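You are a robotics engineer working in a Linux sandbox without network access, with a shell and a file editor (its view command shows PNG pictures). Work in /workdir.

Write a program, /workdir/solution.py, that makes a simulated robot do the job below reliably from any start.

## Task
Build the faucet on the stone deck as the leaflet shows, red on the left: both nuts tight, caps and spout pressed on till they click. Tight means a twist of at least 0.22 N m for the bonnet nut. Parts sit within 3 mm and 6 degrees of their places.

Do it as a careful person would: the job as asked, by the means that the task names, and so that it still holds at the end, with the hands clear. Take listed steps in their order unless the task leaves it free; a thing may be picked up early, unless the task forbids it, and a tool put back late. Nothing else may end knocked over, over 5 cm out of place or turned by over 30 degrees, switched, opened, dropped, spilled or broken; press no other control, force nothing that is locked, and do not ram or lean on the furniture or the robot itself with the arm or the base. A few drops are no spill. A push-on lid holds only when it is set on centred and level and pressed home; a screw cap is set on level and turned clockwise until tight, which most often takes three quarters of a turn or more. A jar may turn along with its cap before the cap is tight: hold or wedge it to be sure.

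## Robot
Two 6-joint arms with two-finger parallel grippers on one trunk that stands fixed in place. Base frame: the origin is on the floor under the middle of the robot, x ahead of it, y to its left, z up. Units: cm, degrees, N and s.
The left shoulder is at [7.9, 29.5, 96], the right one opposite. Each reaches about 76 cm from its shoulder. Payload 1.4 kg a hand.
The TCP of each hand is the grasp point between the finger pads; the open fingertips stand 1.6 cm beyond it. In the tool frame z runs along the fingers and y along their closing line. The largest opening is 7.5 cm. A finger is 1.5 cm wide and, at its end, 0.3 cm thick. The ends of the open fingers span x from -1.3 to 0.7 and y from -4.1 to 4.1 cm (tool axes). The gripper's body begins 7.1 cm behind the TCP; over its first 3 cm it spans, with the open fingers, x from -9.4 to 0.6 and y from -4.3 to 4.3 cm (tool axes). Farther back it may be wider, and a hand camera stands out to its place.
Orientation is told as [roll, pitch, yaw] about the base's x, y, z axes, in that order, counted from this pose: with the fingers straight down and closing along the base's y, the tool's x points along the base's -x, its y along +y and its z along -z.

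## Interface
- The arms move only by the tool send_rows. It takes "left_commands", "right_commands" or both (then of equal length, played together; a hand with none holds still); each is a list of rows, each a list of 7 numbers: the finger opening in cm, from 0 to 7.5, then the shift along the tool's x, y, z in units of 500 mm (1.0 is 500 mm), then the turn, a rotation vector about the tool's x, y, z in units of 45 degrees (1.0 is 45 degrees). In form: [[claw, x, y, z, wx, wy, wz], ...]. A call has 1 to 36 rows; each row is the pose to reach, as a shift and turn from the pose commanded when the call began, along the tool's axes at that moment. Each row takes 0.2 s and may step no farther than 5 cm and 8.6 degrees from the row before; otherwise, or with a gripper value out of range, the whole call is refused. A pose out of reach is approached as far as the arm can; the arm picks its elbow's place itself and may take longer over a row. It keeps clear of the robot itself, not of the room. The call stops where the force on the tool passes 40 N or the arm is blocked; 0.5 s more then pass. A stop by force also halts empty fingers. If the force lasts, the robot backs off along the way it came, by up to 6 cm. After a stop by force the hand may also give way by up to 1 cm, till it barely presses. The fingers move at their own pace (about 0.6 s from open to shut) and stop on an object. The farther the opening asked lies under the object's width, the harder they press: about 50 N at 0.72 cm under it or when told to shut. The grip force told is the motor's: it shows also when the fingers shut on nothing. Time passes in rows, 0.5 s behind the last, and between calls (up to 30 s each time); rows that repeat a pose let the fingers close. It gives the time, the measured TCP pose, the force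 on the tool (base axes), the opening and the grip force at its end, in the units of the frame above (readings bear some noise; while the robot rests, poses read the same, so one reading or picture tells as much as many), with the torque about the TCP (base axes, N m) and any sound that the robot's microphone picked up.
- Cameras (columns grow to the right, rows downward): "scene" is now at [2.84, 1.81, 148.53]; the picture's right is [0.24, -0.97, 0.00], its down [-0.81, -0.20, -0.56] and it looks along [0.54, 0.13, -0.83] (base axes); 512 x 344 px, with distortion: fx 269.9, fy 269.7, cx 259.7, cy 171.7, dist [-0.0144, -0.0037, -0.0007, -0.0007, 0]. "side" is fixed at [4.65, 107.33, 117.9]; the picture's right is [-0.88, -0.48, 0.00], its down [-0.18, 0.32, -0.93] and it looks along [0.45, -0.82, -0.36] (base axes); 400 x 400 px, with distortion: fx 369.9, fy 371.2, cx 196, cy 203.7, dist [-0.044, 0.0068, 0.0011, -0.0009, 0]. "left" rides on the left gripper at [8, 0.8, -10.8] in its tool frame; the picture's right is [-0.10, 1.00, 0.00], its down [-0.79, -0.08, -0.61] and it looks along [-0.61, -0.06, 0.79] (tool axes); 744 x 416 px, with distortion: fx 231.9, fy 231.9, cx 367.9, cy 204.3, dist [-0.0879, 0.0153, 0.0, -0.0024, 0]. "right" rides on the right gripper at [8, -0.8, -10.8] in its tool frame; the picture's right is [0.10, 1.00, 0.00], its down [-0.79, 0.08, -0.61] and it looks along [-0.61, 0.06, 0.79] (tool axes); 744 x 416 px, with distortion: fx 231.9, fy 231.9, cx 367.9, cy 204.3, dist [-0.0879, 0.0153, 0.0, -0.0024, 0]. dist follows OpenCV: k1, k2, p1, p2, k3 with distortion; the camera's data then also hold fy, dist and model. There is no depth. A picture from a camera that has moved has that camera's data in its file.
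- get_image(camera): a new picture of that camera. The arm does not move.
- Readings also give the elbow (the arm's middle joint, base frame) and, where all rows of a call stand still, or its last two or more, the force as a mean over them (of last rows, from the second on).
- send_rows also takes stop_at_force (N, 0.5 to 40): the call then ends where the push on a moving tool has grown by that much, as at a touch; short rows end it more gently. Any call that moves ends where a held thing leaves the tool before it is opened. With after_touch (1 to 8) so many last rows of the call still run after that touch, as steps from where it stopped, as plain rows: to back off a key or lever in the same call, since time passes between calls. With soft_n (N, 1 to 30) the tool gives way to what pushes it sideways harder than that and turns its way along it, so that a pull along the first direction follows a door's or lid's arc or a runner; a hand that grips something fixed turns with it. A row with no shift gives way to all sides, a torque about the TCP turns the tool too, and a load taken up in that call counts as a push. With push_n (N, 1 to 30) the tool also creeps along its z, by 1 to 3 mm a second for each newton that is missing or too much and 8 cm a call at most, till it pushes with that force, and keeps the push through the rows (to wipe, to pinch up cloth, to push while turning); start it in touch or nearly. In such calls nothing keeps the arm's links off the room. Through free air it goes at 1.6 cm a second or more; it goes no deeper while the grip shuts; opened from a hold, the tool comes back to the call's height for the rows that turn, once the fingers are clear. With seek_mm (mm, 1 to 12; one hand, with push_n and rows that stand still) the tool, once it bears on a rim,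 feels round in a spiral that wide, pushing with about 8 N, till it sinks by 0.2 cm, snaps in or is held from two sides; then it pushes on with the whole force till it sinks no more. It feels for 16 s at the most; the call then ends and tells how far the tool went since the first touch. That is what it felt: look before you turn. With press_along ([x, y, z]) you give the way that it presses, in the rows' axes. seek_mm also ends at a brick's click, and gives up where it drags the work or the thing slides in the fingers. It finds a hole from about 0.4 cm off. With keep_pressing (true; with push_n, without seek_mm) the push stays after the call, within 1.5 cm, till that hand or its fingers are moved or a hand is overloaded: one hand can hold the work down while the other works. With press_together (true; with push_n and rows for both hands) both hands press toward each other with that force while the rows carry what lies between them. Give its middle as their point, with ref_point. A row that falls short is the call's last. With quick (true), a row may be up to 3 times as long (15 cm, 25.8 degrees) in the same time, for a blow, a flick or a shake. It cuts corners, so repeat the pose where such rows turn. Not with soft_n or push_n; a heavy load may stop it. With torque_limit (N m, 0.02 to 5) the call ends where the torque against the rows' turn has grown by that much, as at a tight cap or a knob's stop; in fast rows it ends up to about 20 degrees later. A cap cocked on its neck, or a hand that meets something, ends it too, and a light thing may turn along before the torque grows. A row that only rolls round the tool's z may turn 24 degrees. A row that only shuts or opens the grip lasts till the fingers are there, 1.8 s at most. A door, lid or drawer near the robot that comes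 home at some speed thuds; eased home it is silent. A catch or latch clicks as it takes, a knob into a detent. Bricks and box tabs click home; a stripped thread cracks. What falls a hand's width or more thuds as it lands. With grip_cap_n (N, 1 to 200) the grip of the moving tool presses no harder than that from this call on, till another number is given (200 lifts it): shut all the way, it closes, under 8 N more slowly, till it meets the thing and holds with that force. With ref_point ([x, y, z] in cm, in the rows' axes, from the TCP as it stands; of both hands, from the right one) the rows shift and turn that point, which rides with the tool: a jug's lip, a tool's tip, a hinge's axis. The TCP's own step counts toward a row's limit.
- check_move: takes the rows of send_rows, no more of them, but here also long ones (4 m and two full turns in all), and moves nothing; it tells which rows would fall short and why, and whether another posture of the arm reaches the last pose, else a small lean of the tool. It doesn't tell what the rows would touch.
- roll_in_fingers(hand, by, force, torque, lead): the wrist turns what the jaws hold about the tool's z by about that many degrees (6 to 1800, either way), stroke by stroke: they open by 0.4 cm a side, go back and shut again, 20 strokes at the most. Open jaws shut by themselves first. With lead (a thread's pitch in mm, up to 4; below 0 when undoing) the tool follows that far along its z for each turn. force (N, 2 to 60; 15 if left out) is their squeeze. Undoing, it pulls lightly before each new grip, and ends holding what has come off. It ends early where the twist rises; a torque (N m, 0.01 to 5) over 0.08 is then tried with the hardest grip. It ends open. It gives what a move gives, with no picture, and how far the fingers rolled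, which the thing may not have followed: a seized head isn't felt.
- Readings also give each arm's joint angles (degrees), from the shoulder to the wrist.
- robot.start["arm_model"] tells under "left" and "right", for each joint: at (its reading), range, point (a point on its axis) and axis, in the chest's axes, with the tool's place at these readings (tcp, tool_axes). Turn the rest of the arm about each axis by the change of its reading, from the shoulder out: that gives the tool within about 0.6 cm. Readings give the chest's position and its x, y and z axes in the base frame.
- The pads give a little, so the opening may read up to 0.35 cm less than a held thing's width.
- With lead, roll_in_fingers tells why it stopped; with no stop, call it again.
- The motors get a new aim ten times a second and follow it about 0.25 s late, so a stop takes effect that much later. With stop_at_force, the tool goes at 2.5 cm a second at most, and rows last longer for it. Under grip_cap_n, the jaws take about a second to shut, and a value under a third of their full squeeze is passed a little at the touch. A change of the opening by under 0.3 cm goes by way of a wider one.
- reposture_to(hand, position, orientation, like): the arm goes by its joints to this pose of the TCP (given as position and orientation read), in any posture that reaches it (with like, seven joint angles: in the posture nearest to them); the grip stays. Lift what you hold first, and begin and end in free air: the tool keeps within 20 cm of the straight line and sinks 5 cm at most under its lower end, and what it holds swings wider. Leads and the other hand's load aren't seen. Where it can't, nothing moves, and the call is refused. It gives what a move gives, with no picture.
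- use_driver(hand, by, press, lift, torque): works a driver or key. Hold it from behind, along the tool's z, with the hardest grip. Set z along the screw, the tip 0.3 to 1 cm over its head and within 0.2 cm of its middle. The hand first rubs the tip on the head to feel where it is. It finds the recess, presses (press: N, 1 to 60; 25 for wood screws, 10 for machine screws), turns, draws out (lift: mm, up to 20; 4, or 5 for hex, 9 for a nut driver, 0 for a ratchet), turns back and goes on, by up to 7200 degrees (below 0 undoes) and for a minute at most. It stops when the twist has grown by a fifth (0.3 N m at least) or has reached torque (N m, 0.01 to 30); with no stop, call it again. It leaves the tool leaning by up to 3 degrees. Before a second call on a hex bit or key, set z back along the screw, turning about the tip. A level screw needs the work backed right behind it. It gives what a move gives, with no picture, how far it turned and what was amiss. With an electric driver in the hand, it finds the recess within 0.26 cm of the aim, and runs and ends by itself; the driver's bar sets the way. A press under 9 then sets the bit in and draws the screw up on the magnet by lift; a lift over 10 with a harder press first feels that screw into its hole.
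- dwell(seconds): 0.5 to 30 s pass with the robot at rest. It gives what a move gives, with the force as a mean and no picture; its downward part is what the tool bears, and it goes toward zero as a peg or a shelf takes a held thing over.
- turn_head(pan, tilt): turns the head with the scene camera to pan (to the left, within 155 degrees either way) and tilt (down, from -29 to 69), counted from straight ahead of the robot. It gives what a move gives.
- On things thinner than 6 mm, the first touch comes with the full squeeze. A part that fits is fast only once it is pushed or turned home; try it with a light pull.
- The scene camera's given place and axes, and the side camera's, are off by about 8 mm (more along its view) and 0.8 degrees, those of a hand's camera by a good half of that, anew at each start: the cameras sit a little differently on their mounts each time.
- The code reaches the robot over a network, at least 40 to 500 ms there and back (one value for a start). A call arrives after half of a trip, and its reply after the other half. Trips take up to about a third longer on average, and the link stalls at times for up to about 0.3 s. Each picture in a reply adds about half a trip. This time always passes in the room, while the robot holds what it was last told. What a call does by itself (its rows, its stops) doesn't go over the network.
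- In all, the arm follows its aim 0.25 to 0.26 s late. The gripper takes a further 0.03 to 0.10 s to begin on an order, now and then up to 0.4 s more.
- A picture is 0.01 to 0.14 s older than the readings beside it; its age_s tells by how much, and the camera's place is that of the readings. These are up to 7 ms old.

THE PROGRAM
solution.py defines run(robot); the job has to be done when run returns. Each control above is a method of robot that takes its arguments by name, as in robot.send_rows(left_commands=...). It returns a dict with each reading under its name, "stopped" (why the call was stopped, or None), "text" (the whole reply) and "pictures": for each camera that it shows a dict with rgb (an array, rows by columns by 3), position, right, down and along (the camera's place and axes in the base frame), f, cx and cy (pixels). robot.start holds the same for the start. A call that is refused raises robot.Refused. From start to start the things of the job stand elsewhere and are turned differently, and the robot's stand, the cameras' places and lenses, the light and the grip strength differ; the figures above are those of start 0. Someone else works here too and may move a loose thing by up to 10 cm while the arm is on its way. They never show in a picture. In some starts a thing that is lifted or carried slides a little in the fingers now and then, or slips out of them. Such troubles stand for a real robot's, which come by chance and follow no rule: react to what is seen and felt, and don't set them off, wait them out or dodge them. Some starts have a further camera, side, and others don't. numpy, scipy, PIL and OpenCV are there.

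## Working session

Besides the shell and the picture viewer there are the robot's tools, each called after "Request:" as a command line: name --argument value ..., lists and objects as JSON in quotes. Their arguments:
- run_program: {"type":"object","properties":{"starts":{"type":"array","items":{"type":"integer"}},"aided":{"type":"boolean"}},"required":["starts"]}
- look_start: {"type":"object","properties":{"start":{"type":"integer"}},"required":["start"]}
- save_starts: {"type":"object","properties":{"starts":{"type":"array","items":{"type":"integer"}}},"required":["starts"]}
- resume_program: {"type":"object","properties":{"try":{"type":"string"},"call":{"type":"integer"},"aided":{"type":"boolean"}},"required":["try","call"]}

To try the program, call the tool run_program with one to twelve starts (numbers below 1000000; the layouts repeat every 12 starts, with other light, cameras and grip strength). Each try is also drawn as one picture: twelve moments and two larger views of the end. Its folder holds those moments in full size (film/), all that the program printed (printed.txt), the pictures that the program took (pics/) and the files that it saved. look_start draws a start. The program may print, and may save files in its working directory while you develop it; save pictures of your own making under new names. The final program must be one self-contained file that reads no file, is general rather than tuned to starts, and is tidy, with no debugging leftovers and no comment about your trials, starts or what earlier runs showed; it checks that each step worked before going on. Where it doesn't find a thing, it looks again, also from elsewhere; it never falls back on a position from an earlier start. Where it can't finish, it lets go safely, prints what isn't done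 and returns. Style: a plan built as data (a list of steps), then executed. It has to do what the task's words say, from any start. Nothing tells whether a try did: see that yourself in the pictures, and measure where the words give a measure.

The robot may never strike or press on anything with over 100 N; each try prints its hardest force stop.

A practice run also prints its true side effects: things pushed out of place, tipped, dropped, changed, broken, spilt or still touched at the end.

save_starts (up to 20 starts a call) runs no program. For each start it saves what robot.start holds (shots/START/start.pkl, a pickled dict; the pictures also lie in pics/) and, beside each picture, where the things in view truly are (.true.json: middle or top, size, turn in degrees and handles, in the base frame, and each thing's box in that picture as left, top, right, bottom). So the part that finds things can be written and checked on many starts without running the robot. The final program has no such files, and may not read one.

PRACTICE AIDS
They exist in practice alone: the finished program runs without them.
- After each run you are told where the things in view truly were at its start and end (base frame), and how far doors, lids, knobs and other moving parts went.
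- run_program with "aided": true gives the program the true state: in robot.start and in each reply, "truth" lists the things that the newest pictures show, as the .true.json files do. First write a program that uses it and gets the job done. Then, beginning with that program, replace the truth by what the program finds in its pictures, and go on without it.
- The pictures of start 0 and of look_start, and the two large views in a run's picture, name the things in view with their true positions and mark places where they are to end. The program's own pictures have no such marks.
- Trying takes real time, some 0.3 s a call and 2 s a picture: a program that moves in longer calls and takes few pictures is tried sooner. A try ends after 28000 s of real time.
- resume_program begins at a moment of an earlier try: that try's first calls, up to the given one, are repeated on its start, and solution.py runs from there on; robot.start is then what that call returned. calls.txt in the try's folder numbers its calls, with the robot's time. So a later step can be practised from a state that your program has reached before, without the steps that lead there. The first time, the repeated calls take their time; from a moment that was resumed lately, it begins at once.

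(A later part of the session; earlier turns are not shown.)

```bash
cd /workdir; cat src/90_worker.py src/92_fitter.py src/99_plan.py
```

```text
# ----------------------------------------------------------------------------------------------
# The worker: moving about, looking, taking things and letting them go.
# ----------------------------------------------------------------------------------------------

PARKED = {side: polar(side, -50 * MIRROR[side], 28, 101, 12) for side in SIDES}
# For each round of looking about: the head's turn, and each hand's lookouts as bearing, radius and lean.
ROUNDS = ((0, {"left": ((25, 36, 10), (-5, 44, 15), (-30, 36, 5)), "right": ((-15, 36, 10), (15, 44, 15), (40, 40, 5))}),
          (20, {"left": ((20, 52, 25), (0, 55, 30), (-18, 52, 25)), "right": ((-10, 50, 25), (15, 55, 30), (35, 55, 30))}),
          (-25, {"left": ((55, 34, 0), (5, 26, 0), (-45, 32, 0)), "right": ((-35, 32, 0), (0, 26, 0), (45, 30, 0))}))
SHOVED = spread((0.7, 0.7, 0.05), (1, 1, 8))


class Worker:
    def __init__(self, robot):
        self.robot, self.scene = robot, Scene()
        self.arms = {side: Arm(robot, self.scene.belief, side) for side in SIDES}
        self.out = set(SIDES)  # the arms that are not parked
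        self.holds = {}  # how each arm has its fingers round a thing
        self.head = robot.start["head pan, tilt"]

    def held(self, arm):
        return next((thing for thing in self.scene.parts if thing.holder is arm), None)

    def checked(self, arm, reply):
        """Make sure that a move went through, and that what the hand held is still in it."""
        thing = self.held(arm)
        if thing and arm.gap < max(self.holds[arm].grip.width - 0.6, 0.15):
            self.scene.forget(thing)
            raise Mishap(f"the {thing.kind.name} slipped out of the fingers")
        if reply["stopped"]:
            raise Mishap(reply["stopped"])

    def move(self, arm, goal, pace=2.5):
        self.checked(arm, arm.glide(goal, pace))

    def travel(self, arm, goal):
        thing, balls = self.held(arm), hand_balls(arm.side, round(arm.gap, 1))
        if thing:
            skin = apply(self.scene.belief.poses[thing], thing.shape.skin)
            balls = np.vstack([balls, np.c_[skin, np.full(len(skin), 0.1)]])
        stops = plan_way(self.scene.solids([thing]), arm.side, arm.hand().pose, goal, balls)
        if stops is None:
            raise Mishap(f"the {arm.side} hand has no clear way")
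        for stop in stops:
            self.move(arm, stop, 3.5 if thing else 4.5)

    def creep(self, arm, miss, way, backs):
        """Close in on a goal, coming against this way. miss tells the shift that is still to go."""
        for back in backs:
            self.checked(arm, arm.nudge(miss() + back * way, rows=2))
        for _ in range(3):
            if norm(cross(miss(), way)) > 0.1:
                self.checked(arm, arm.nudge(miss() + backs[-1] * way, rows=2))

    def park(self, *sides):
        for side in SIDES:
            if side in sides and side in self.out:
                self.travel(self.arms[side], PARKED[side])
                self.out.remove(side)

    def employ(self, side):
        """That arm, with the other out of its way."""
        self.park(*set(SIDES) - {side})
        self.out.add(side)
        return self.arms[side]

    def upset(self, thing):
        """How the thing may have shifted unseen."""
        if isinstance(thing.holder, Arm):
            held = self.scene.belief.poses[thing]
            about_pads = carry(frame(PAD - held[:3, 3]))
            return about_pads @ spread((0.4, 0.02, 0.4), (0.3, 8, 0.3)) @ about_pads.T + spread((0, 0, 0.4), 0, held[:3, :3])
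        if thing is self.scene.deck:
            return spread((0.5, 0.5, 0.01), (0.05, 0.05, 1.5))
        return None if thing.holder else SHOVED

    def look(self, arm, *things):
        """Take a picture from the hand. Gives the shot, and for each thing whether it was seen."""
        shot = Shot(arm.look(), arm, arm.q, arm.gap)
        return shot, {thing: self.scene.observe(shot, thing, upset=self.upset(thing)) for thing in self.scene.known(things)}

    def look_out(self, arm, bearing, radius, lean, height=98):
        arm.claw = FULLY_OPEN
        self.travel(arm, within_reach(arm.side, polar(arm.side, bearing, radius, height, lean)))
        shot, _ = self.look(arm)
        self.scene.calibrate(shot)
        return shot

    def look_from_head(self, pan):
        self.park(*SIDES)
        self.robot.turn_head(pan=self.head[0] + pan, tilt=self.head[1])
        shot = Shot(View(self.robot.get_image(camera="scene")["pictures"]["scene"]))
        belief, pose = self.scene.belief, shot.view.pose
        belief.assign("head", belief.fixed(pose), spread((0.7, 0.7, 1.2), 0.7, pose[:3, :3]))
        return shot

    def survey(self, things):
        """Look over the whole bench, from ever new places, till these things are found."""
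        scene = self.scene
        for pan, lookouts in ROUNDS:
            shots = [self.look_out(self.employ(side), *lookout) for side in SIDES for lookout in lookouts[side]]
            shots.insert(0, self.look_from_head(pan))
            for shot, thing in itertools.product(shots, scene.known([scene.deck, *scene.trays])):
                scene.observe(shot, thing, 0.7)
            if scene.find([scene.deck], shots):
                scene.find(scene.trays, shots)
                scene.find(scene.parts + scene.rings, shots)
            if scene.known(things) == things:
                return
        raise Mishap("cannot find the " + ", ".join(thing.kind.name for thing in things if not scene.known([thing])))

    def search(self, thing):
        """Find a thing whose place is unknown: first round where it was last seen."""
        if thing in self.scene.last_seen:
            near = self.scene.last_seen[thing]
            side = min(SIDES, key=lambda side: norm(near - SHOULDER[side]) - 8 * (side in self.out))
            arm, shots = self.employ(side), []
            bearing, radius = heading(outward(side, near)), np.clip(norm((near - SHOULDER[side])[:2]) - 8, 28, 55)
            for aside in (-8, 8):
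                shots.append(self.look_out(arm, bearing + aside, radius, max(0, 1.5 * (radius - 36)), 96))
            for shot in shots:
                self.scene.observe(shot, self.scene.deck, 0.7)
            if self.scene.find([thing], shots, (near[:2] - 18, near[:2] + 18)):
                return
        self.survey([thing])

    def confirm(self, arm, thing, *others):
        """Look whether the thing is still where the hand is heading."""
        before = self.scene.foot(thing)
        _, seen = self.look(arm, *others, thing)
        if seen[thing] is False and not thing.holder:
            self.scene.forget(thing)
            raise Mishap(f"the {thing.kind.name} is not where it was")
        if norm(self.scene.foot(thing) - before) > 1.5:
            raise Mishap(f"the {thing.kind.name} has moved")

    def approach(self, thing, hold):
        """Bring the open hand round the thing."""
        def goal(back=0.0):
            return hold.hand(scene.pose(thing), back)

        scene, arm = self.scene, self.employ(hold.side)
        neighbours = [other for other in scene.known() if other is not thing and not other.holder
                      and (other.kind.large or norm(scene.foot(other) - scene.foot(thing)) < 14)]
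        arm.claw = hold.grip.opening
        self.travel(arm, within_reach(arm.side, goal(hold.clear(thing) + 2.5), 1.5))
        self.holds[arm] = hold
        self.confirm(arm, thing, *neighbours)
        self.move(arm, goal(2.0))
        self.confirm(arm, thing)
        self.creep(arm, lambda: (goal() - arm.hand().pose)[:3, 3], hold.way(goal()), (1.2, 0.6, 0.25, 0.0))
        return arm

    def shut(self, arm, thing):
        arm.grip(0.0, grip_cap_n=thing.kind.squeeze)
        if not -0.55 < arm.gap - self.holds[arm].grip.width < 0.3 or arm.gap < 0.15:
            raise Mishap(f"the fingers missed the {thing.kind.name}")

    def take(self, thing, hold):
        """Close the fingers on a thing. From then on it counts as held."""
        arm = self.approach(thing, hold)
        self.shut(arm, thing)
        if thing.on_stand:
            self.scene.empty_stands += thing.kind.stand.moved(self.scene.pose(thing))
            thing.on_stand = False
        self.scene.pinch(thing, arm, apply(hold.hand(np.eye(4)), PAD))
        return arm

    def lift(self, arm, height):
        self.move(arm, within_reach(arm.side, shifted(arm.hand().pose, Z * height), 1.0), 2.0)

    def withdraw(self, arm, thing):
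        """Open the fingers and draw them clear of the thing."""
        hold, hand = self.holds.pop(arm), arm.hand().pose
        arm.grip(hold.grip.opening)
        for back in (2.0, hold.clear(thing) + 1.0):
            self.move(arm, within_reach(arm.side, shifted(hand, hold.way(hand) * back), 1.0))

    def hand_for(self, arm, hold, target):
        """The hand's pose that brings what it holds to the target, spun about the target's axis as the hold has it."""
        thing = self.held(arm)
        hand = target @ inverse(self.scene.belief.poses[thing])
        spin = wrap(hand_yaw(hold.hand(target)) - hand_yaw(hand))
        if thing.kind.period and abs(wrap(spin, thing.kind.period)) < 6:
            spin -= wrap(spin, thing.kind.period)
        return swung(hand, turn(target[:3, 2] * spin), target[:3, 3])

    def set_down(self, arm, hold, spot):
        thing, scene = self.held(arm), self.scene
        self.travel(arm, within_reach(arm.side, self.hand_for(arm, hold, frame(spot + Z * 3.5)), 1.5))
        self.look(arm, scene.deck, thing)
        self.move(arm, self.hand_for(arm, hold, frame(spot + Z * (0.5 + thing.kind.raised))), 1.5)
        arm.press(3, 6)
        scene.settle(thing, scene.pose(thing), [])
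        self.withdraw(arm, thing)


# ----------------------------------------------------------------------------------------------
# The fitter: the steps that the plan is made of.
# ----------------------------------------------------------------------------------------------

@dataclass(frozen=True)
class Seat:
    """How a part goes onto its post. Heights are those of its foot over the slab."""
    height: float
    entry: float  # here it is level with the top of what it goes onto
    mouth: float  # here the close fit begins
    force: float
    clicks: bool = False


SEATS = {RED_CARTRIDGE: Seat(0.0, 2.1, 2.1, 9), BLUE_CARTRIDGE: Seat(0.0, 2.1, 2.1, 9), NUT: Seat(1.6, 7.72, 4.8, 6),
         TALL_BASE: Seat(0.0, 7.72, 3.6, 7), HANDLE: Seat(4.8, 7.72, 7.72, 8),
         RED_CAP: Seat(7.0, 7.72, 7.72, 5, True), BLUE_CAP: Seat(7.0, 7.72, 7.72, 5, True),
         GASKET: Seat(0.0, 5.8, 5.8, 4), LOW_BASE: Seat(0.5, 5.8, 5.8, 6), ROD: Seat(0.0, 3.1, 3.1, 4),
         ROD_CAP: Seat(8.4, 9.4, 9.4, 4, True), SPOUT: Seat(2.6, 5.8, 5.8, 8, True)}
CORES = RED_CARTRIDGE, BLUE_CARTRIDGE, ROD  # the parts that others are threaded onto
CLICK_FORCE = 28
TIGHT = 0.5  # N m as read, with the wrist's friction in it
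SQUARE = 2.5  # degrees
SINKING = 0.022  # cm that the hand's reading sinks for each N that it presses


class Fitter(Worker):
    def __init__(self, robot):
        super().__init__(robot)
        self.parts = {}  # by kind and post
        self.leg = None

    def part(self, kind, post):
        """The part that goes there. Of two alike, each goes to the post on its side."""
        if (kind, post) not in self.parts:
            deck = self.scene.pose(self.scene.deck)
            free = [thing for thing in self.scene.parts if thing.kind is kind and thing not in self.parts.values()]
            self.parts[kind, post] = max(self.scene.known(free), default=free[0],
                                         key=lambda thing: POSTS[post][1] * deck[:3, 1] @ self.scene.foot(thing))
        return self.parts[kind, post]

    def core(self, post):
        """The cartridge or rod that stands in the post, if any, in a list."""
        return [thing for (kind, its_post), thing in self.parts.items()
                if kind in CORES and its_post == post and thing.holder is self.scene.deck]

    def on_axis(self, post, height):
        """The frame at this height on the post, leaning as its core does."""
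        pose = on_post(post, height)
        for core in self.core(post):
            core = self.scene.belief.poses[core]
            pose = frame(apply(core, Z * height), turn_onto(Z, core[:3, 2]))
        return self.scene.pose(self.scene.deck) @ pose

    def on_deck(self, thing):
        """The height of the thing's foot over the slab, and how far it is turned from its proper way."""
        pose = inverse(self.scene.pose(self.scene.deck)) @ self.scene.pose(thing)
        return pose[2, 3] - SLAB_TOP, wrap(heading(pose[:3, 0]), thing.kind.period) if thing.kind.period else 0.0

    def find_all(self):
        self.survey([self.scene.deck, *self.scene.parts])

    def fit(self, kind, post):
        scene, seat, thing = self.scene, SEATS[kind], self.part(kind, post)
        while thing.holder is not scene.deck:
            if not scene.known([thing]):
                self.search(thing)
            if not thing.holder:
                lowest = seat.height + kind.raised
                self.leg = plan_leg(scene, thing, self.on_axis(post, lowest), seat.entry + 1 - lowest)
                if not self.leg:
                    raise Mishap(f"the {kind.name} is out of reach")
                arm = self.take(thing, self.leg.take)
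                self.lift(arm, 4.0)
                self.look(arm, thing)
            if self.leg.spot is None:
                self.insert(thing.holder, self.leg.put, post)
            else:
                self.set_down(thing.holder, self.leg.put, self.leg.spot)

    def insert(self, arm, hold, post):
        def hand(height):
            return self.hand_for(arm, hold, self.on_axis(post, height))

        def miss(height):
            return lambda: self.on_axis(post, height)[:3, 3] - scene.foot(thing)

        def stuck():
            return self.on_deck(thing)[0] + SINKING * seat.force > seat.mouth - 0.35

        scene, thing = self.scene, self.held(arm)
        seat, watched = SEATS[thing.kind], (scene.deck, *self.core(post), thing)
        self.travel(arm, within_reach(arm.side, hand(seat.entry + 3.5), 1.5))
        self.look(arm, *watched)
        self.move(arm, hand(seat.entry + 1.4), 1.0)
        self.look(arm, *watched)
        self.creep(arm, miss(seat.entry), Z, (0.9, 0.6, 0.35))
        self.look(arm, *watched)
        self.creep(arm, miss(seat.mouth), Z, np.arange(0.2, seat.entry - seat.mouth + 0.21, 0.7)[::-1])
        arm.press(seat.force, 6 + round((seat.mouth - seat.height) * 3.5))
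        if stuck():
            arm.press(max(seat.force, 8), 5, seek_mm=4)
        self.checked(arm, {"stopped": stuck() and f"the {thing.kind.name} does not go on"})
        height, yaw = self.on_deck(thing)
        if seat.clicks and abs(yaw) < SQUARE:
            self.click(arm, thing)
        self.leave(arm, thing, post, max(height + SINKING * seat.force, seat.height))

    def click(self, arm, thing):
        """Press hard. The arm's joints give way outward under a load, so it presses a little toward the shoulder."""
        way = unit(-Z - 0.4 * outward(arm.side, arm.hand().pose[:3, 3]))
        thing.clicked = "snap" in arm.press(CLICK_FORCE, 10, way)["text"]

    def leave(self, arm, thing, post, height):
        """Let go of a part on its post, and look how it sits."""
        scene, seat = self.scene, SEATS[thing.kind]
        deck = scene.pose(scene.deck)
        yaw = heading((inverse(deck) @ scene.pose(thing))[:3, 0])
        pose = inverse(deck) @ self.on_axis(post, (height + seat.height) / 2) @ upright(0, yaw)
        doubt = spread((0.04, 0.04, 0.15 + (height - seat.height) / 2), (1, 1, 4))
        thing.holder = scene.deck
        scene.belief.assign(thing, scene.belief.fixed(pose), doubt)
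        self.withdraw(arm, thing)
        self.look(arm, scene.deck, thing)

    def press_home(self, kind, post):
        """Press a part again till it has clicked, or is down on its seat."""
        seat, thing = SEATS[kind], self.part(kind, post)
        if thing.clicked or not seat.clicks and self.on_deck(thing)[0] < seat.height + 0.25:
            return
        hold, _ = plan_stroke(self.scene, thing, 0)
        if not hold:
            raise Mishap(f"the {kind.name} is out of reach")
        arm = self.take(thing, hold)
        arm.press(seat.force, 8)
        height = self.on_deck(thing)[0]
        self.click(arm, thing)
        self.leave(arm, thing, post, max(height, seat.height))
        if not thing.clicked if seat.clicks else self.on_deck(thing)[0] > seat.height + 0.25:
            raise Mishap(f"the {kind.name} does not go home")

    def swing(self, arm, pose, angle, **options):
        """Turn the hand round the axis of this pose, till it is that far from where its hold has it."""
        hold = self.holds[arm]
        now = wrap(hand_yaw(arm.hand().pose) - hand_yaw(hold.hand(pose)))
        angles = np.linspace(now, angle, math.ceil(abs(angle - now) / 8) + 2)[1:]
        return arm.follow([arm.joints_for(hold.hand(pose @ upright(0, a))) for a in angles], **options)

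    def tighten(self, kind, post):
        def twist():
            return (arm.torque + cross(arm.hand().pose[:3, 3] - pose[:3, 3], arm.force) / 100)[2]

        nut = self.part(kind, post)
        hold, stroke = plan_stroke(self.scene, nut, -360)
        if not hold:
            raise Mishap("the nut is out of reach")
        arm, pose = self.approach(nut, hold), self.scene.pose(nut)
        for _ in range(round(1800 / -stroke)):
            self.shut(arm, nut)
            stopped = self.swing(arm, pose, stroke, torque_limit=0.15)["stopped"]
            for _ in range(5 * bool(stopped)):
                if twist() < TIGHT:
                    arm.nudge(0 * Z, -4 * Z, pose[:3, 3], rest=2)
            if twist() >= TIGHT:
                self.scene.belief.poses[nut][2, 3] = SLAB_TOP + 1.2
                return self.withdraw(arm, nut)
            arm.grip(hold.grip.opening)
            pose = shifted(pose, Z * stroke / 3600)
            self.checked(arm, self.swing(arm, pose, 0.0))
        raise Mishap("the nut does not get tight")

    def square(self, kind, post):
        """Turn a part on its post till it points the proper way."""
        thing = self.part(kind, post)
        for _ in range(5):
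            height, yaw = self.on_deck(thing)
            if abs(yaw) < SQUARE:
                return
            hold, stroke = plan_stroke(self.scene, thing, -yaw)
            if not hold:
                break
            pose = self.scene.pose(thing)
            arm = self.take(thing, hold)
            self.swing(arm, pose, stroke, torque_limit=0.5)
            self.leave(arm, thing, post, height)
        raise Mishap(f"the {kind.name} does not turn into line")

    def recover(self):
        """After a mishap: lift what is still held, and draw empty hands clear."""
        for arm, hold in list(self.holds.items()):
            hand = arm.hand().pose
            if not self.held(arm):
                arm.grip(self.holds.pop(arm).grip.opening)
            arm.glide(within_reach(arm.side, shifted(hand, (Z if self.held(arm) else hold.way(hand)) * 6), 1.5), 2.0)

    def stand_clear(self):
        self.park(*SIDES)


# ----------------------------------------------------------------------------------------------
# The plan, in the leaflet's order.
# ----------------------------------------------------------------------------------------------

def both(kind, *actions):
    return [(action, kind, post) for post in ("hot", "cold") for action in actions]


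PLAN = [
    ("find_all",),
    ("fit", RED_CARTRIDGE, "hot"), ("press_home", RED_CARTRIDGE, "hot"),
    ("fit", BLUE_CARTRIDGE, "cold"), ("press_home", BLUE_CARTRIDGE, "cold"),
    *both(NUT, "fit", "press_home", "tighten"),
    *both(TALL_BASE, "fit", "press_home"),
    *both(HANDLE, "fit", "press_home", "square"),
    ("fit", RED_CAP, "hot"), ("press_home", RED_CAP, "hot"),
    ("fit", BLUE_CAP, "cold"), ("press_home", BLUE_CAP, "cold"),
    ("fit", GASKET, "shank"),
    ("fit", LOW_BASE, "shank"), ("press_home", LOW_BASE, "shank"),
    ("fit", ROD, "guide"), ("press_home", ROD, "guide"),
    ("fit", ROD_CAP, "guide"), ("press_home", ROD_CAP, "guide"),
    ("fit", SPOUT, "shank"), ("square", SPOUT, "shank"), ("press_home", SPOUT, "shank"), ("square", SPOUT, "shank"),
]
TRIES = 5


def describe(step):
    return " ".join(getattr(word, "name", word) for word in step)


def carry_out(fitter, step):
    """Tells whether the step was done."""
    for attempt in range(TRIES):
        try:
            if attempt:
                fitter.recover()
            getattr(fitter, step[0])(*step[1:])
            return True
        except (Mishap, fitter.robot.Refused) as mishap:
            print(f"{describe(step)}: {mishap}")
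    return False


def run(robot):
    fitter = Fitter(robot)
    left = list(itertools.dropwhile(lambda step: carry_out(fitter, step), PLAN))
    carry_out(fitter, ("stand_clear",))
    print("Not done: " + "; ".join(map(describe, left)) if left else "The faucet is built.")
```

```bash
cd /workdir; cat dev/spy.py dev/m1.py dev/lib.py dev/lk.py dev/g1.py dev/g3.py dev/build.sh dev/x7.py dev/e1.py
```

```text
import pickle, time, os, io, traceback
np.set_printoptions(precision=2, suppress=True, linewidth=250)
TRUE_NAME = {'deck': 'faucet deck', 'tall base': 'tall handle base', 'gasket': 'spout gasket', 'low base': 'low spout base', 'spout': 'gooseneck spout'}
RESUME = None
ONLY = None
_print = print
def print(*a):
    with open("trace.txt", "a") as f: _print(*a, file=f)


class Spy:
    def __init__(self, robot):
        self._r, self.start, self.Refused, self.calls, self.truth, self.time, self.log, self.looks = robot, robot.start, robot.Refused, 0, None, 0, [], []
    def __getattr__(self, name):
        if name.startswith("__"): raise AttributeError(name)
        f = getattr(self._r, name)
        def call(**kw):
            self.calls += 1
            r = f(**kw); self.time = r.get("time", self.time)
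            if name == "get_image": self.truth, self.pic = r.get("truth"), r["pictures"][kw["camera"]]
            else:
                self.last = r
                ex = [l for l in r["text"].split("\n") if l and not l.startswith(("left", "right", "chest", "head", "time", "stops so"))]
                if ex: print(f"    [{self.calls}]", " | ".join(ex)[:260])
            return r
        return call


def true_of(w, thing):
    sc = w.scene; c = apply(sc.pose(thing), (-4.05 if thing.kind is SPOUT else 0, 0, thing.kind.height / 2))
    ts = [t for t in w.robot.truth or [] if t["name"] == TRUE_NAME.get(thing.kind.name, thing.kind.name)]
    return (min(ts, key=lambda t: norm(np.array(t["centre"]) - c)) if ts else None), c


def gauge(w):
    t, c = true_of(w, w.scene.deck)
    if t: w.true_deck = upright((*t["centre"][:2], 74), t["yaw"] + 90)
    return w.true_deck @ inverse(w.scene.pose(w.scene.deck)) if hasattr(w, "true_deck") else np.eye(4)


def tell(w, thing):
    t, c = true_of(w, thing)
    if not t: return "(no truth)"
    G = gauge(w); e = apply(G, c) - t["centre"]; s = f"err {e} tilt {t['tilt']}/{angle_between(w.scene.pose(thing)[:3, 2], Z):.0f}"
    if thing.kind.period: s += f" yawerr {wrap(heading((G @ w.scene.pose(thing))[:3, 0]) - t['yaw'] - 90, thing.kind.period):.0f}"
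    if thing.holder is not None and hasattr(w, "true_deck"):
        s += f" deckpos {apply(inverse(w.true_deck), t['centre'])[:2]} foot {t['foot_top_z'][0] - 74 - SLAB_TOP:.1f}"
        if thing.kind.period: s += f" yaw {wrap(t['yaw'] + 90 - heading(w.true_deck[:3, 0]), thing.kind.period):.0f}"
    return s


def patch(cls, name):
    def deco(f):
        old = getattr(cls, name)
        setattr(cls, name, lambda self, *a, **k: f(old, self, *a, **k))
    return deco

SCORES = []
@patch(Scene, "match")
def _(old, self, shot, thing, *a, **k):
    r = old(self, shot, thing, *a, **k); SCORES.append((thing, r[0].score / thing.kind.plain, r[0].share)); return r


class Keeper(pickle.Pickler):
    def persistent_id(self, obj):
        if isinstance(obj, Spy): return "robot"
        if isinstance(obj, (type, Kind)) and getattr(obj, "__module__", "") == Kind.__module__ or isinstance(obj, Kind):
            for k, v in globals().items():
                if v is obj: return k

def dumps(obj):
    f = io.BytesIO(); Keeper(f).dump(obj); return f.getvalue()

def loads(data, robot=None):
    u = pickle.Unpickler(io.BytesIO(data)); u.persistent_load = lambda k: robot if k == "robot" else globals()[k]; return u.load()


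@patch(Worker, "look")
def _(old, self, arm, *things):
    SCORES.clear(); shot = Shot(arm.look(), arm, arm.q, arm.gap)
    os.makedirs("looks", exist_ok=True)
    pic = dict(self.robot.pic); pic["rgb"] = cv2.imencode(".png", pic["rgb"][..., ::-1])[1]
    open(f"looks/{self.robot.calls:04d}.pkl", "wb").write(dumps(dict(pic=pic, worker=self, side=arm.side, things=things, truth=self.robot.truth)))
    arm.look = lambda: shot.view
    try: shot, seen = old(self, arm, *things)
    finally: del arm.look
    if things:
        main = things[-1]; sc = lambda t: "/".join(f"{s:.2f}" for th, s, sh in SCORES if th is t)
        print(f"    look[{self.robot.calls}]", " ".join(f"{''.join(x[0] for x in t.kind.name.split())}:{'-' if seen.get(t) is None else 'FT'[int(seen[t])]}{sc(t)}" for t in things), tell(self, main) if main in seen else "")
    return shot, seen

def hold_text(h, T):
    H = h.hand(T); return f"{h.side} lean {h.grip.lean} tip {h.grip.tip} off {wrap(hand_yaw(H) - heading(outward(h.side, T[:3, 3]))):.0f} spare {solve(h.side, H)[1]:.1f}{' head-on' * h.head_on}"

@patch(Worker, "approach")
def _(old, self, thing, hold):
    print(f"  approach {thing.kind.name} at {self.scene.foot(thing)}", hold_text(hold, self.scene.pose(thing))); return old(self, thing, hold)

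@patch(Worker, "creep")
def _(old, self, arm, miss, way, backs):
    n = self.robot.calls; old(self, arm, miss, way, backs); print(f"    crept in {self.robot.calls - n}, miss", miss() + way * backs[-1])

@patch(Worker, "shut")
def _(old, self, arm, thing):
    try: old(self, arm, thing)
    finally: print(f"    shut gap {arm.gap} force {self.robot.last[arm.side + '_gripper_force']}")

@patch(Worker, "set_down")
def _(old, self, arm, hold, spot):
    print(f"  set_down at {spot}", hold_text(hold, frame(spot))); return old(self, arm, hold, spot)

@patch(Fitter, "insert")
def _(old, self, arm, hold, post):
    print(f"  insert", hold_text(hold, self.on_axis(post, SEATS[self.held(arm).kind].height))); return old(self, arm, hold, post)

@patch(Fitter, "swing")
def _(old, self, arm, pose, angle, **o):
    r = old(self, arm, pose, angle, **o)
    if o: print(f"    swung to {wrap(hand_yaw(arm.hand().pose) - hand_yaw(self.holds[arm].hand(pose))):.0f} of {angle:.0f} F {arm.force} T {arm.torque} gap {arm.gap}")
    return r

@patch(Arm, "press")
def _(old, self, force, rows, *a, **o):
    r = old(self, force, rows, *a, **o); w = self.robot.worker; th = w.held(self)
    print(f"    press[{self.robot.calls}] {force} {o or ''} F {self.force} gap {self.gap}", "foot", apply(inverse(w.scene.pose(w.scene.deck)), w.scene.foot(th)) - Z * SLAB_TOP if th else "")
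    return r

@patch(Arm, "play")
def _(old, self, aims, **o):
    lost = self.aim_lost; r = old(self, aims, **o)
    self.robot.log.append(dict(call=self.robot.calls, side=self.side, aim=aims[-1], lost=lost, read=self.read, F=self.force, T=self.torque, gap=self.gap, o=o, n=len(aims), stopped=r, t=self.robot.time))
    return r

@patch(Worker, "survey")
def _(old, self, things):
    try: old(self, things)
    finally:
        sc = self.scene; print("  surveyed, missing:", [t.kind.name for t in sc.things if not sc.known([t])])
        if self.robot.truth and sc.known([sc.deck]):
            G = gauge(self); print("  off:", [(t.kind.name, round(norm(apply(G, c) - tr["centre"]), 1)) for t in sc.known(sc.parts) for tr, c in [true_of(self, t)] if tr and norm(apply(G, c) - tr["centre"]) > 0.7])


def checkpoint(fitter, index):
    open(f"state_{index}.pkl", "wb").write(dumps((fitter, fitter.robot.calls))); pickle.dump(fitter.robot.log, open("moves.pkl", "wb"))


def run(robot):
    spy = Spy(robot); first = 0; start = int(os.getcwd().split("start")[-1])
    if RESUME:
        fitter, spy.calls = loads(open(f"/workdir/runs/{RESUME[0]}/state_{RESUME[1]}.pkl", "rb").read(), spy); first = RESUME[1]
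    else: fitter = Fitter(spy)
    spy.worker = fitter; failed = []
    try:
        for index, step in enumerate(PLAN):
            if index < first or ONLY and not ONLY(start, index, step): continue
            checkpoint(fitter, index); print(f"STEP {index} {describe(step)} call {spy.calls} t {spy.time} cpu {time.process_time():.0f}")
            if step[1:] in [PLAN[i][1:] for i in failed]: continue
            try: ok = carry_out(fitter, step)
            except Exception: print(traceback.format_exc()); ok = False
            if not ok:
                failed.append(index); print("FAILED", index)
                if len(failed) > 3 or index == 0 or any(fitter.held(a) for a in fitter.arms.values()): break
                fitter.recover()
        carry_out(fitter, ("stand_clear",))
    except Exception: print(traceback.format_exc()); failed.append("crash")
    checkpoint(fitter, "end"); print("END", failed, f"calls {spy.calls} t {spy.time} cpu {time.process_time():.0f}"); _print("END", failed, f"calls {spy.calls} t {spy.time} cpu {time.process_time():.0f}")
from p1 import *
class Mock:
    class Refused(Exception): pass
    def __init__(s,n):
        s.start=pickle.load(open(f'/workdir/shots/{n}/start.pkl','rb')); s.r=dict(s.start); s.t=0; s.calls=0; s.pics=0; s.turned=0; s.minspare=9; s.room=(9,)
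    def send_rows(s,left_commands=None,right_commands=None,**o):
        side='left' if left_commands else 'right'; rows=left_commands or right_commands; arm=s.w.arms[side]; prev=np.eye(4); s.calls+=1
        assert 1<=len(rows)<=36
        for r in rows:
            T=frame(np.array(r[1:4])*50,turn(np.array(r[4:])*45)); st=step_between(prev,T,prev[:3,3]); prev=T
            assert norm(st[:3])<=5 and norm(st[3:])<=8.6,st
            q,sp=solve(side,arm.aim@T); s.minspare=min(s.minspare,sp)
            assert ((q>JOINT_RANGE[:,0])&(q<JOINT_RANGE[:,1])).all(),q
        P=arm.aim@T; text=''; stopped=None; th=s.w.held(arm)
        if 'push_n' in o and th and s.w.leg.spot is None:
            P=shifted(P,Z*(SEATS[th.kind].height+th.kind.raised-s.w.on_deck(th)[0])); text='heard: snap'*(o['push_n']>20)
        s.r[side+'_ft_torque']=[0,0,0]
        if 'torque_limit' in o:
            s.turned+=1
            if s.turned%9==0 and o['torque_limit']<0.2: s.r[side+'_ft_torque']=[0,0,0.7]
        s.r[side+'_position']=P[:3,3]; s.r[side+'_orientation']=Rotation.from_matrix(P[:3,:3]@FINGERS_DOWN).as_euler('xyz',degrees=True)
        s.r[side+'_finger_gap']=rows[-1][0] or s.w.holds[arm].grip.width-0.1; s.t+=0.2*len(rows)+0.8
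        return dict(s.r,text=text,stopped=stopped)
def look(self,arm,*things):
    self.robot.pics+=1; return None,{t:True for t in things}
Worker.look=look
def mock(n):
    rb=Mock(n); f=Fitter(rb); rb.w=f; sc,put=true_scene(n); t0=time.process_time()
    for a,b in zip(sc.things,f.scene.things):
        if sc.known([a]): f.scene.belief.assign(b,f.scene.belief.fixed(sc.pose(a)),spread(0.1,0.1))
    for pan,los in ROUNDS:
        for side in SIDES:
            for b,r,l in los[side]: f.travel(f.employ(side),within_reach(side,polar(side,b,r,98,l)))
    for step in PLAN[1:]+[("stand_clear",)]:
        if not carry_out(f,step):
            th=f.part(*step[1:]); th.holder=f.scene.deck; f.scene.belief.poses[th]=on_post(step[2],SEATS[step[1]].height)
    print(n,f'calls {rb.calls} pics {rb.pics} t {rb.t:.0f} cpu {time.process_time()-t0:.0f} minspare {rb.minspare:.2f}',flush=True)
if __name__=='__main__':
    for n in map(int,sys.argv[1:]): mock(n)
import glob, pickle, json, time, sys, os
os.environ['OPENBLAS_NUM_THREADS']='1'
def _load(upto):
    for f in sorted(glob.glob('/workdir/src/*.py')):
        if int(os.path.basename(f)[:2])<=upto: exec(compile(open(f).read(),f,'exec'),globals())
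_load(99)
np.set_printoptions(precision=2,suppress=True,linewidth=200)
def overlay(view,ptsets,zoom=4,pad=10,box=None,flip=True,label=None):
    allp=np.vstack(ptsets) if len(ptsets) else None
    if box is None: box=np.r_[allp.min(0)-pad,allp.max(0)+pad]
    x0,y0,x1,y1=[int(v) for v in box]; w,h=view.size
    x0,y0,x1,y1=max(x0,0),max(y0,0),min(x1,w),min(y1,h)
    im=cv2.resize(np.clip(view.exposed()[y0:y1,x0:x1,::-1],0,255).astype(np.uint8),None,fx=zoom,fy=zoom,interpolation=cv2.INTER_CUBIC)
    for P,col in zip(ptsets,[(0,255,0),(255,0,255),(255,255,0),(0,0,255)]*9):
        for u,v in P: cv2.circle(im,(int(round((u-x0+.5)*zoom-.5)),int(round((v-y0+.5)*zoom-.5))),1 if zoom>=3 else 0,col,-1)
    if flip: im=im[::-1,::-1].copy()
    if label: cv2.putText(im,label,(3,14),0,0.45,(0,0,0),3); cv2.putText(im,label,(3,14),0,0.45,(0,255,255),1)
    return im
def pts(view,shape,T,others=None,gap=3.0): return view.project(Sketch(view,shape.moved(T),others or Shape(),gap).points)
def tile(ims,W=1400):
    rows=[];row=[];w=0
    for im in ims:
        if row and w+im.shape[1]>W: rows.append(row);row=[];w=0
        row.append(im);w+=im.shape[1]
    rows.append(row); out=[]
    W=max(sum(i.shape[1] for i in r) for r in rows)
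    for r in rows:
        h=max(i.shape[0] for i in r); x=np.hstack([np.pad(i,((0,h-i.shape[0]),(0,0),(0,0))) for i in r]); out.append(np.pad(x,((0,0),(0,W-x.shape[1]),(0,0))))
    return np.vstack(out)
from lib import *
import io
def loads(data):
    class U(pickle.Unpickler):
        def persistent_load(s,k): return None if k=='robot' else globals_[k]
        def find_class(s,m,n):
            return globals_[n] if n in globals_ and m.split('.')[0] not in('numpy','builtins','scipy','functools') else super().find_class(m,n)
    return U(io.BytesIO(data)).load()
import lib; globals_=vars(lib)
def look(run,call):
    d=loads(open(f'/workdir/runs/{run}/looks/{call:04d}.pkl','rb').read())
    d['pic']['rgb']=cv2.imdecode(d['pic']['rgb'],1)[...,::-1]
    w=d['worker']; arm=w.arms[d['side']]; d['shot']=Shot(View(d['pic']),arm,arm.q,arm.gap); d['arm']=arm
    return d
from lib import *
run,a,b=sys.argv[1],int(sys.argv[2]),int(sys.argv[3])
for m in pickle.load(open(f'../runs/{run}/moves.pkl','rb')):
    if a<=m['call']<=b:
        s=m['side']; qa,sa=solve(s,m['aim']); qr,sr=solve(s,m['read'])
        print(m['call'],s[0],m['n'],'aim',m['aim'][:3,3].round(1),'d',(m['read']-m['aim'])[:3,3].round(1),'q',qa.round(0),'dq',(qr-qa).round(1),f'sp {sa:.1f}/{sr:.1f}','F',m['F'],m['gap'],m['o'] or '', (m['stopped'] or '')[:50])
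from lk import *
def show(run,c,zoom=3,half=(62,60),dots=True):
    d=look(run,c); v=d['shot'].view; w=d['worker']; sc=w.scene
    things=sc.known(d['things']); main=things[-1]
    for t in things: sc.observe(d['shot'],t,upset=w.upset(t))
    sc.camera(d['shot']); P=[]
    for t in things[::-1]:
        T=sc.pose(t); P.append(pts(v,t.shape,T,sc.screens(d['shot'],T[:3,3],t)))
    u=v.project(apply(sc.pose(main),Z*main.kind.height*0.3))
    return overlay(v,P if dots else [],zoom,box=np.r_[u-half,u+half],label=f'{run[-2:]}:{c}')
if __name__=='__main__':
    ims=[show(f'{sys.argv[1]}_start{a.split(":")[0]}',int(a.split(':')[1])) for a in sys.argv[2:]]
    cv2.imwrite('/tmp/a.png',tile(ims,1500))
#!/bin/bash
# usage: dev/build.sh extra.py ...   -> solution.py
cd /workdir && cat src/*.py "$@" > solution.py && python3 -m py_compile solution.py && wc -l solution.py


def euler_of(T):
    return [float(v) for v in Rotation.from_matrix(T[:3, :3] @ FINGERS_DOWN.T).as_euler("xyz", degrees=True)]


def dev_txt(arm):
    s = step_between(arm.aim, arm.read, arm.aim[:3, 3]); return f"dev {s[:3]} {s[3:]} F {arm.force} q {w_q(arm)}"


def w_q(arm):
    return arm.robot.last[arm.side + "_joint angles"]


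def dyn(w):
    w.find_all(); sc = w.scene; arm = w.employ("right"); r = w.robot
    A = forward("right", [39, 22, 94, 49, 139, 78])[0]; B = forward("right", [27, 53, 44, 33, 103, 14])[0]
    A, B = shifted(A, Z * 2), shifted(B, Z * 2)
    def deck_seen():
        shot = Shot(arm.look(), arm, arm.q, arm.gap)
        m, _ = sc.match(shot, sc.deck, sc.estimate(sc.deck), spread(1.5, 2))
        print("    t", r.time, "read", arm.read[:3, 3], "deck off", (m.pose - sc.pose(sc.deck))[:3, 3], f"{m.score:.2f}")
    for pace in (3.5, 3.5, 2.0):
        w.travel(arm, A); arm.follow([solve("right", p)[0] for p in line(arm.aim, B)], pace); print("pace", pace, dev_txt(arm), r.time)
        for k in range(3): deck_seen()
        r.dwell(seconds=1); deck_seen()
    P = polar("right", 10, 45, 96, 30); w.travel(arm, P); print("at P", dev_txt(arm))
    rows = [[7.5, 0.02, 0, 0, 0, 0, 0]]
    print(r.check_move(right_commands=rows)["text"])
    for k in range(2):
        r.send_rows(right_commands=[[7.5, 0.03, 0.01, 0, 0.05, 0, 0.08]]); arm.take(r.last); print("desynced", dev_txt(arm), r.time)
        goal = arm.read if k else arm.aim
        rep = r.reposture_to(hand="right", position=[float(v) for v in goal[:3, 3]], orientation=euler_of(goal), like=w_q(arm))
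        arm.aim = goal; arm.take(rep); print("repostured", dev_txt(arm), r.time, list(rep))
        for Q in (polar("right", -30, 45, 96, 30), P): arm.glide(Q, 4.5); print("  moved", dev_txt(arm))
    for force in (1, 3):
        arm.press(force, 5); print("pressed", r.last["text"]); print(dev_txt(arm))
        arm.press(force, 5, way=Z); print(dev_txt(arm))
    print(r.dwell(seconds=0.5)["text"])


def hook_pose(side, tip, lean, roll):
    R = leaning(heading(outward(side, tip)), lean) @ turn(Z * roll)
    return frame(tip - R @ (0.1, 0, 1.6), R)


def drag(w, kind, side, lean, roll, way, dist, stepl, ahead=0.3, force=2, sink=0.3):
    sc = w.scene; thing = max((t for t in sc.known(sc.parts) if t.kind is kind), key=lambda t: sc.foot(t)[0])
    arm = w.employ(side); arm.claw = 0.0
    def goal(up): return hook_pose(side, sc.foot(thing) + Z * (kind.height + up) + ahead * outward(side, sc.foot(thing)), lean, roll)
    print("DRAG", kind.name, sc.foot(thing), "spare", solve(side, goal(0))[1], solve(side, goal(0))[0])
    w.travel(arm, within_reach(side, goal(5), 1.5)); w.look(arm, sc.deck, thing)
    w.move(arm, within_reach(side, goal(2), 0.9), 1.0); w.look(arm, thing)
    w.creep(arm, lambda: (goal(0) - arm.hand().pose)[:3, 3], Z, (1.2, 0.7, 0.35)); w.look(arm, thing)
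    def state(tag):
        arm.look(); t, _ = true_of(w, thing); tip = apply(arm.hand().pose, (0.1, 0, 1.6))
        print(f"  {tag} call {w.robot.calls} tip {apply(gauge(w), tip)} F {arm.force} true {t and (t['centre'], t['tilt'])} spare {solve(side, arm.read)[1]:.1f}")
    state("over")
    if force: arm.press(force, 5); state("pressed")
    else: arm.nudge(-Z * (0.35 + sink), rows=2); state("sunk")
    level = arm.hand().pose[2, 3]
    for k in range(round(dist / stepl)):
        arm.nudge(unit(way) * stepl + Z * np.clip(level - arm.hand().pose[2, 3], -0.2, 0.2), rows=max(2, round(stepl / 0.5))); state(f"drag {k}")
        sc.belief.poses[thing] = shifted(sc.belief.poses[thing], unit(way) * stepl)
    arm.nudge(Z * 3 - outward(side, sc.foot(thing)) * 1.5, rows=3); state("off"); w.look(arm, thing); arm.claw = 7.5


def run(robot):
    spy = Spy(robot); start = int(os.getcwd().split("start")[-1]); w = Fitter(spy); spy.worker = w
    try:
        if start == 9: dyn(w)
        else:
            w.find_all()
            if start == 1: drag(w, TALL_BASE, "right", 62, 90, (-0.5, -0.85, 0), 5, 1, ahead=0.4, force=2)
            if start == 13: drag(w, TALL_BASE, "right", 68, -90, (-1, 0, 0), 2, 0.5, ahead=0.6, force=0, sink=0.45)
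            if start in (11, 23):
                drag(w, TALL_BASE, "left", 50, 90 if start == 11 else -90, (0, 1, 0), 20, 2.5, ahead=0.5, force=2 * (start == 11), sink=0.8)
                drag(w, LOW_BASE, "left", 66, 90 if start == 11 else -90, (-0.2, -1, 0), 10, 2.5, ahead=0.4, force=2 * (start == 11), sink=0.5)
    except Exception: print(traceback.format_exc())
    checkpoint(w, "end")
from data import *
import lib
class FakeRobot:
    def __init__(s,start): s.start=pickle.load(open(f'/workdir/shots/{start}/start.pkl','rb'))
NAMES={'faucet deck':'deck','tall handle base':'tall base','spout gasket':'gasket','low spout base':'low base','gooseneck spout':'spout'}
def truth_of(start):
    out=[]
    for t in all_truth(start):
        T=upright((*t['centre'][:2],t['centre'][2]-HEIGHT[t['name']]/2),t['yaw']+90)
        out.append((NAMES.get(t['name'],t['name']),T@frame((4.05,0,0)) if 'goose' in t['name'] else T))
    return out
def setup(n,which=(1,2,6,7)):
    L=list(logs(f'013_start{n}')); sc=Scene(); rb=FakeRobot(n); arms={s:Arm(rb,sc.belief,s) for s in SIDES}
    head=Shot(View(L[0]['pic'])); sc.belief.assign('head',sc.belief.fixed(head.view.pose),spread((0.7,0.7,1.2),0.7,head.view.pose[:3,:3]))
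    shots=[Shot(View(L[i]['pic']),arms[L[i]['side']],L[i]['q'],L[i]['gap']) for i in which]
    return sc,head,shots,arms
def gauge(sc,n):
    tr=truth_of(n); A=[];B=[]
    for th in sc.known():
        c=[T for name,T in tr if name==th.kind.name]
        if c:
            p=sc.foot(th); T=min(c,key=lambda T:norm(T[:3,3]-p))
            if norm(T[:3,3]-p)<3.5: A.append(p);B.append(T[:3,3])
    A=np.array(A);B=np.array(B); w=np.ones(len(A))
    for _ in range(6):
        a=np.average(A,0,w);b=np.average(B,0,w); u=(A-a)[:,0]+1j*(A-a)[:,1]; v=(B-b)[:,0]+1j*(B-b)[:,1]; G=frame(b*(1,1,0))@upright((0,0,0),np.degrees(np.angle((w*v*u.conj()).sum())))@frame(-a*(1,1,0))
        w=1/(1+(norm(apply(G,A)-B)/0.25)**2)
    return G
def report(sc,n):
    tr=truth_of(n); out=[]; G=gauge(sc,n); es=[]
    for th in sc.things:
        if th not in sc.belief.poses: out.append(f'MISSING {th.kind.name}'); continue
        c=[T for name,T in tr if name==th.kind.name]
        if c:
            P=G@sc.pose(th); T=min(c,key=lambda T:norm(T[:3,3]-P[:3,3])); e=norm(T[:3,3]-P[:3,3]); dy=wrap(heading(P[:3,0])-heading(T[:3,0]),th.kind.period) if th.kind.period else 0; es.append(e)
            if e>0.5 or abs(dy)>4: out.append(f'{th.kind.name} {e:.2f}/{dy:.1f}')
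    return f'med {np.median(es):.2f} '+'; '.join(out)
def survey(n):
    sc,head,shots,arms=setup(n); t0=time.process_time()
    for s in shots: sc.calibrate(s)
    t1=time.process_time(); sc.find([sc.deck],[head]+shots)
    seen=[sc.observe(s,sc.deck,0.7) for s in shots]; t2=time.process_time()
    sc.find(sc.trays,[head]+shots); t3=time.process_time()
    sc.find(sc.parts+sc.rings,[head]+shots); t4=time.process_time()
    print(n,f'cpu {t1-t0:.1f} {t2-t1:.1f} {t3-t2:.1f} {t4-t3:.1f}',''.join('-' if s is None else 'FT'[int(s)] for s in seen),report(sc,n),flush=True)
    return sc,head,shots
if __name__=='__main__':
    for n in map(int,sys.argv[1:]): survey(n)
```

View /workdir/start0/pics/000_scene.png

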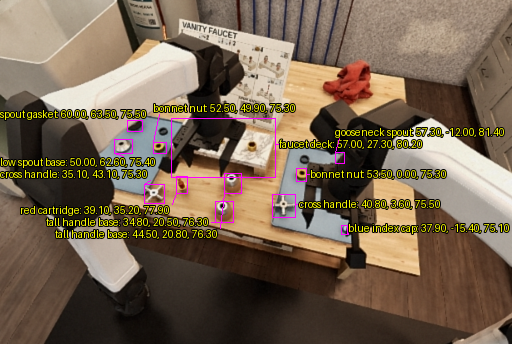

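```bash
cd /workdir; cat dev/p1.py dev/data.py; ls runs | tr '\n' ' '; echo; for s in 0 1 2 3 5 10; do grep -h "END\|FAILED" runs/014_start$s/trace.txt 2>/dev/null | tr '\n' ' '; echo; done
```

```text
from e1 import *
ORDER=[(RED_CARTRIDGE,'hot',0),(BLUE_CARTRIDGE,'cold',0),(NUT,'hot',1.4),(NUT,'cold',1.4),(TALL_BASE,'hot',0),(TALL_BASE,'cold',0),(HANDLE,'hot',4.8),(HANDLE,'cold',4.8),(RED_CAP,'hot',7),(BLUE_CAP,'cold',7),(GASKET,'shank',0.0),(LOW_BASE,'shank',0.5),(ROD,'guide',0),(ROD_CAP,'guide',8.4),(SPOUT,'shank',2.6)]
def true_scene(n):
    path=f'/workdir/dev/cache_{n}.pkl'
    if not os.path.exists(path):
        sc,head,shots,arms=setup(n)
        for s in shots: sc.calibrate(s)
        sc.find([sc.deck],[head]+shots); sc.find(sc.trays,[head]+shots); sc.find(sc.rings+[t for t in sc.parts if t.kind in (GASKET,ROD,NUT)],[head]+shots); G=gauge(sc,n)
        pickle.dump([[G@sc.pose(t) for t in sc.known(ts)] for ts in (sc.trays,sc.rings)],open(path,'wb'))
    sc=Scene(); trays,rings=pickle.load(open(path,'rb')); put=lambda t,T:sc.belief.assign(t,sc.belief.fixed(T),spread(0.1,0.1))
    for t,T in list(zip(sc.trays,trays))+list(zip(sc.rings,rings)): put(t,T)
    for name,T in truth_of(n): put([t for t in sc.things if t.kind.name==name and t not in sc.belief.poses][0],T)
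    return sc,put
def desc(h,T):
    H=h.hand(T); q,sp=solve(h.side,H); return f"{h.side[0].upper()}{h.grip.lean}/{sp:.1f}/{wrap(hand_yaw(H)-heading(outward(h.side,T[:3,3]))):.0f}"+('z' if h.head_on else '')
def dry(n,sc=None,put=None):
    if sc is None: sc,put=true_scene(n)
    D=sc.pose(sc.deck); out=[]; t0=time.process_time()
    for kind,post,h in ORDER:
        S=SEATS[kind]; seat=D@on_post(post,h+kind.raised); other=(D@on_post('cold',0))[:3,3]
        th=min([t for t in sc.parts if t.kind is kind and not t.clicked],key=lambda t:norm(sc.foot(t)-seat[:3,3])-norm(sc.foot(t)-other)); txt=''.join(w[0] for w in kind.name.split())+':'
        for k in range(3):
            leg=plan_leg(sc,th,seat,S.entry+1-S.height-kind.raised)
            if leg is None: txt+='NONE'; break
            T=seat if leg.spot is None else frame(leg.spot)
            if leg.cost>9 or leg.spot is not None or k: txt+=f"{desc(leg.take,sc.pose(th))}>{desc(leg.put,T)}({leg.cost:.0f}) "
            if th.on_stand: sc.empty_stands+=kind.stand.moved(sc.pose(th)); th.on_stand=False
            put(th,T@upright(0,leg.put.spin-leg.take.spin))
            if leg.spot is None: break
        if kind is NUT:
            hold,a=plan_stroke(sc,th,-1000); txt+=f"turn {desc(hold,sc.pose(th))} {a:.0f}" if hold else 'NOTURN'
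        if kind is SPOUT and leg:
            for k in range(5):
                err=wrap(heading(seat[:3,0])-heading(sc.pose(th)[:3,0]))
                if abs(err)<2: break
                hold,a=plan_stroke(sc,th,err); txt+=f" swivel {desc(hold,sc.pose(th))} {a:.0f}" if hold else 'NOTURN'
                put(th,sc.pose(th)@upright(0,a))
        if th.on_stand: sc.empty_stands+=kind.stand.moved(sc.pose(th)); th.on_stand=False
        put(th,D@on_post(post,h)); th.clicked=True
        if not txt.endswith(':'): out.append(txt.strip())
    print(n,f'cpu {time.process_time()-t0:.0f} |',' | '.join(out),flush=True)
if __name__=='__main__':
    for n in map(int,sys.argv[1:]): dry(n)
from lib import *
import lib
HEIGHT={"red cartridge":7.8,"blue cartridge":7.8,"bonnet nut":1.8,"tall handle base":4.7,"cross handle":2.2,"red index cap":1.5,"blue index cap":1.5,"spout gasket":0.5,"low spout base":2.1,"lift rod":9.5,"white rod cap":2.2,"gooseneck spout":14.0,"faucet deck":12.4}
def logs(*runs):
    for r in runs:
        for i,e in enumerate(pickle.load(open(f'/workdir/runs/{r}/log.pkl','rb'))):
            e['id']=f'{r[:3]}_{r[9:]}#{i}'; yield e
def view_of(e):
    v=View(e['pic']); v.pose=e['cam']; return v
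def true_pose(t):
    h=HEIGHT[t['name']]; z=t['foot_top_z'][0] if t['tilt']==0 else t['centre'][2]-h/2
    T=upright((*t['centre'][:2],z),t['yaw']+90)
    return T@frame((4.05,0,0)) if 'goose' in t['name'] else T
def sightings(name,runs,maxd=32):
    out=[]
    for e in logs(*runs):
        v=None
        for t in e['truth'] or []:
            if name in t['name'] and t['tilt']<2:
                v=v or view_of(e); c=np.array(t['centre']); d=norm(c-v.eye)
                if d<maxd and v.shows(c,15): out.append((d,e,v,t))
    return sorted(out,key=lambda s:s[0])
RUNS=['009_start10','012_start10','012_start6','012_start18']
def all_truth(start):
    th = {}
    for f in glob.glob(f"/workdir/shots/{start}/pics/*.true.json"):
        for t in json.load(open(f))["things"]: th[t["name"], tuple(t["centre"])] = t
    return list(th.values())
002_start1 003_start5 004_start1 005_start1 006_start1 007_start10 007_start6 008_start10 008_start6 009_start10 010_start10 011_start10 012_start10 012_start18 012_start6 013_start0 013_start1 013_start10 013_start11 013_start2 013_start3 013_start4 013_start5 013_start6 013_start7 013_start8 013_start9 014_start0 014_start10 014_start2 014_start5 014_start6 014_start9 015_start1 015_start11 015_start13 015_start23 015_start9 016_start9 017_start9 018_start9 
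FAILED 22 FAILED 24 FAILED 31 END [22, 24, 31] calls 863 t 1290.9 cpu 108 

FAILED 15 FAILED 22 FAILED 24 FAILED 31 END [15, 22, 24, 31] calls 859 t 1281.9 cpu 114 

FAILED 11 FAILED 13 FAILED 15 FAILED 18 END [11, 13, 15, 18] calls 321 t 842.5 cpu 69 
FAILED 3 FAILED 8 FAILED 14 FAILED 24 END [3, 8, 14, 24] calls 555 t 826.9 cpu 99 
```

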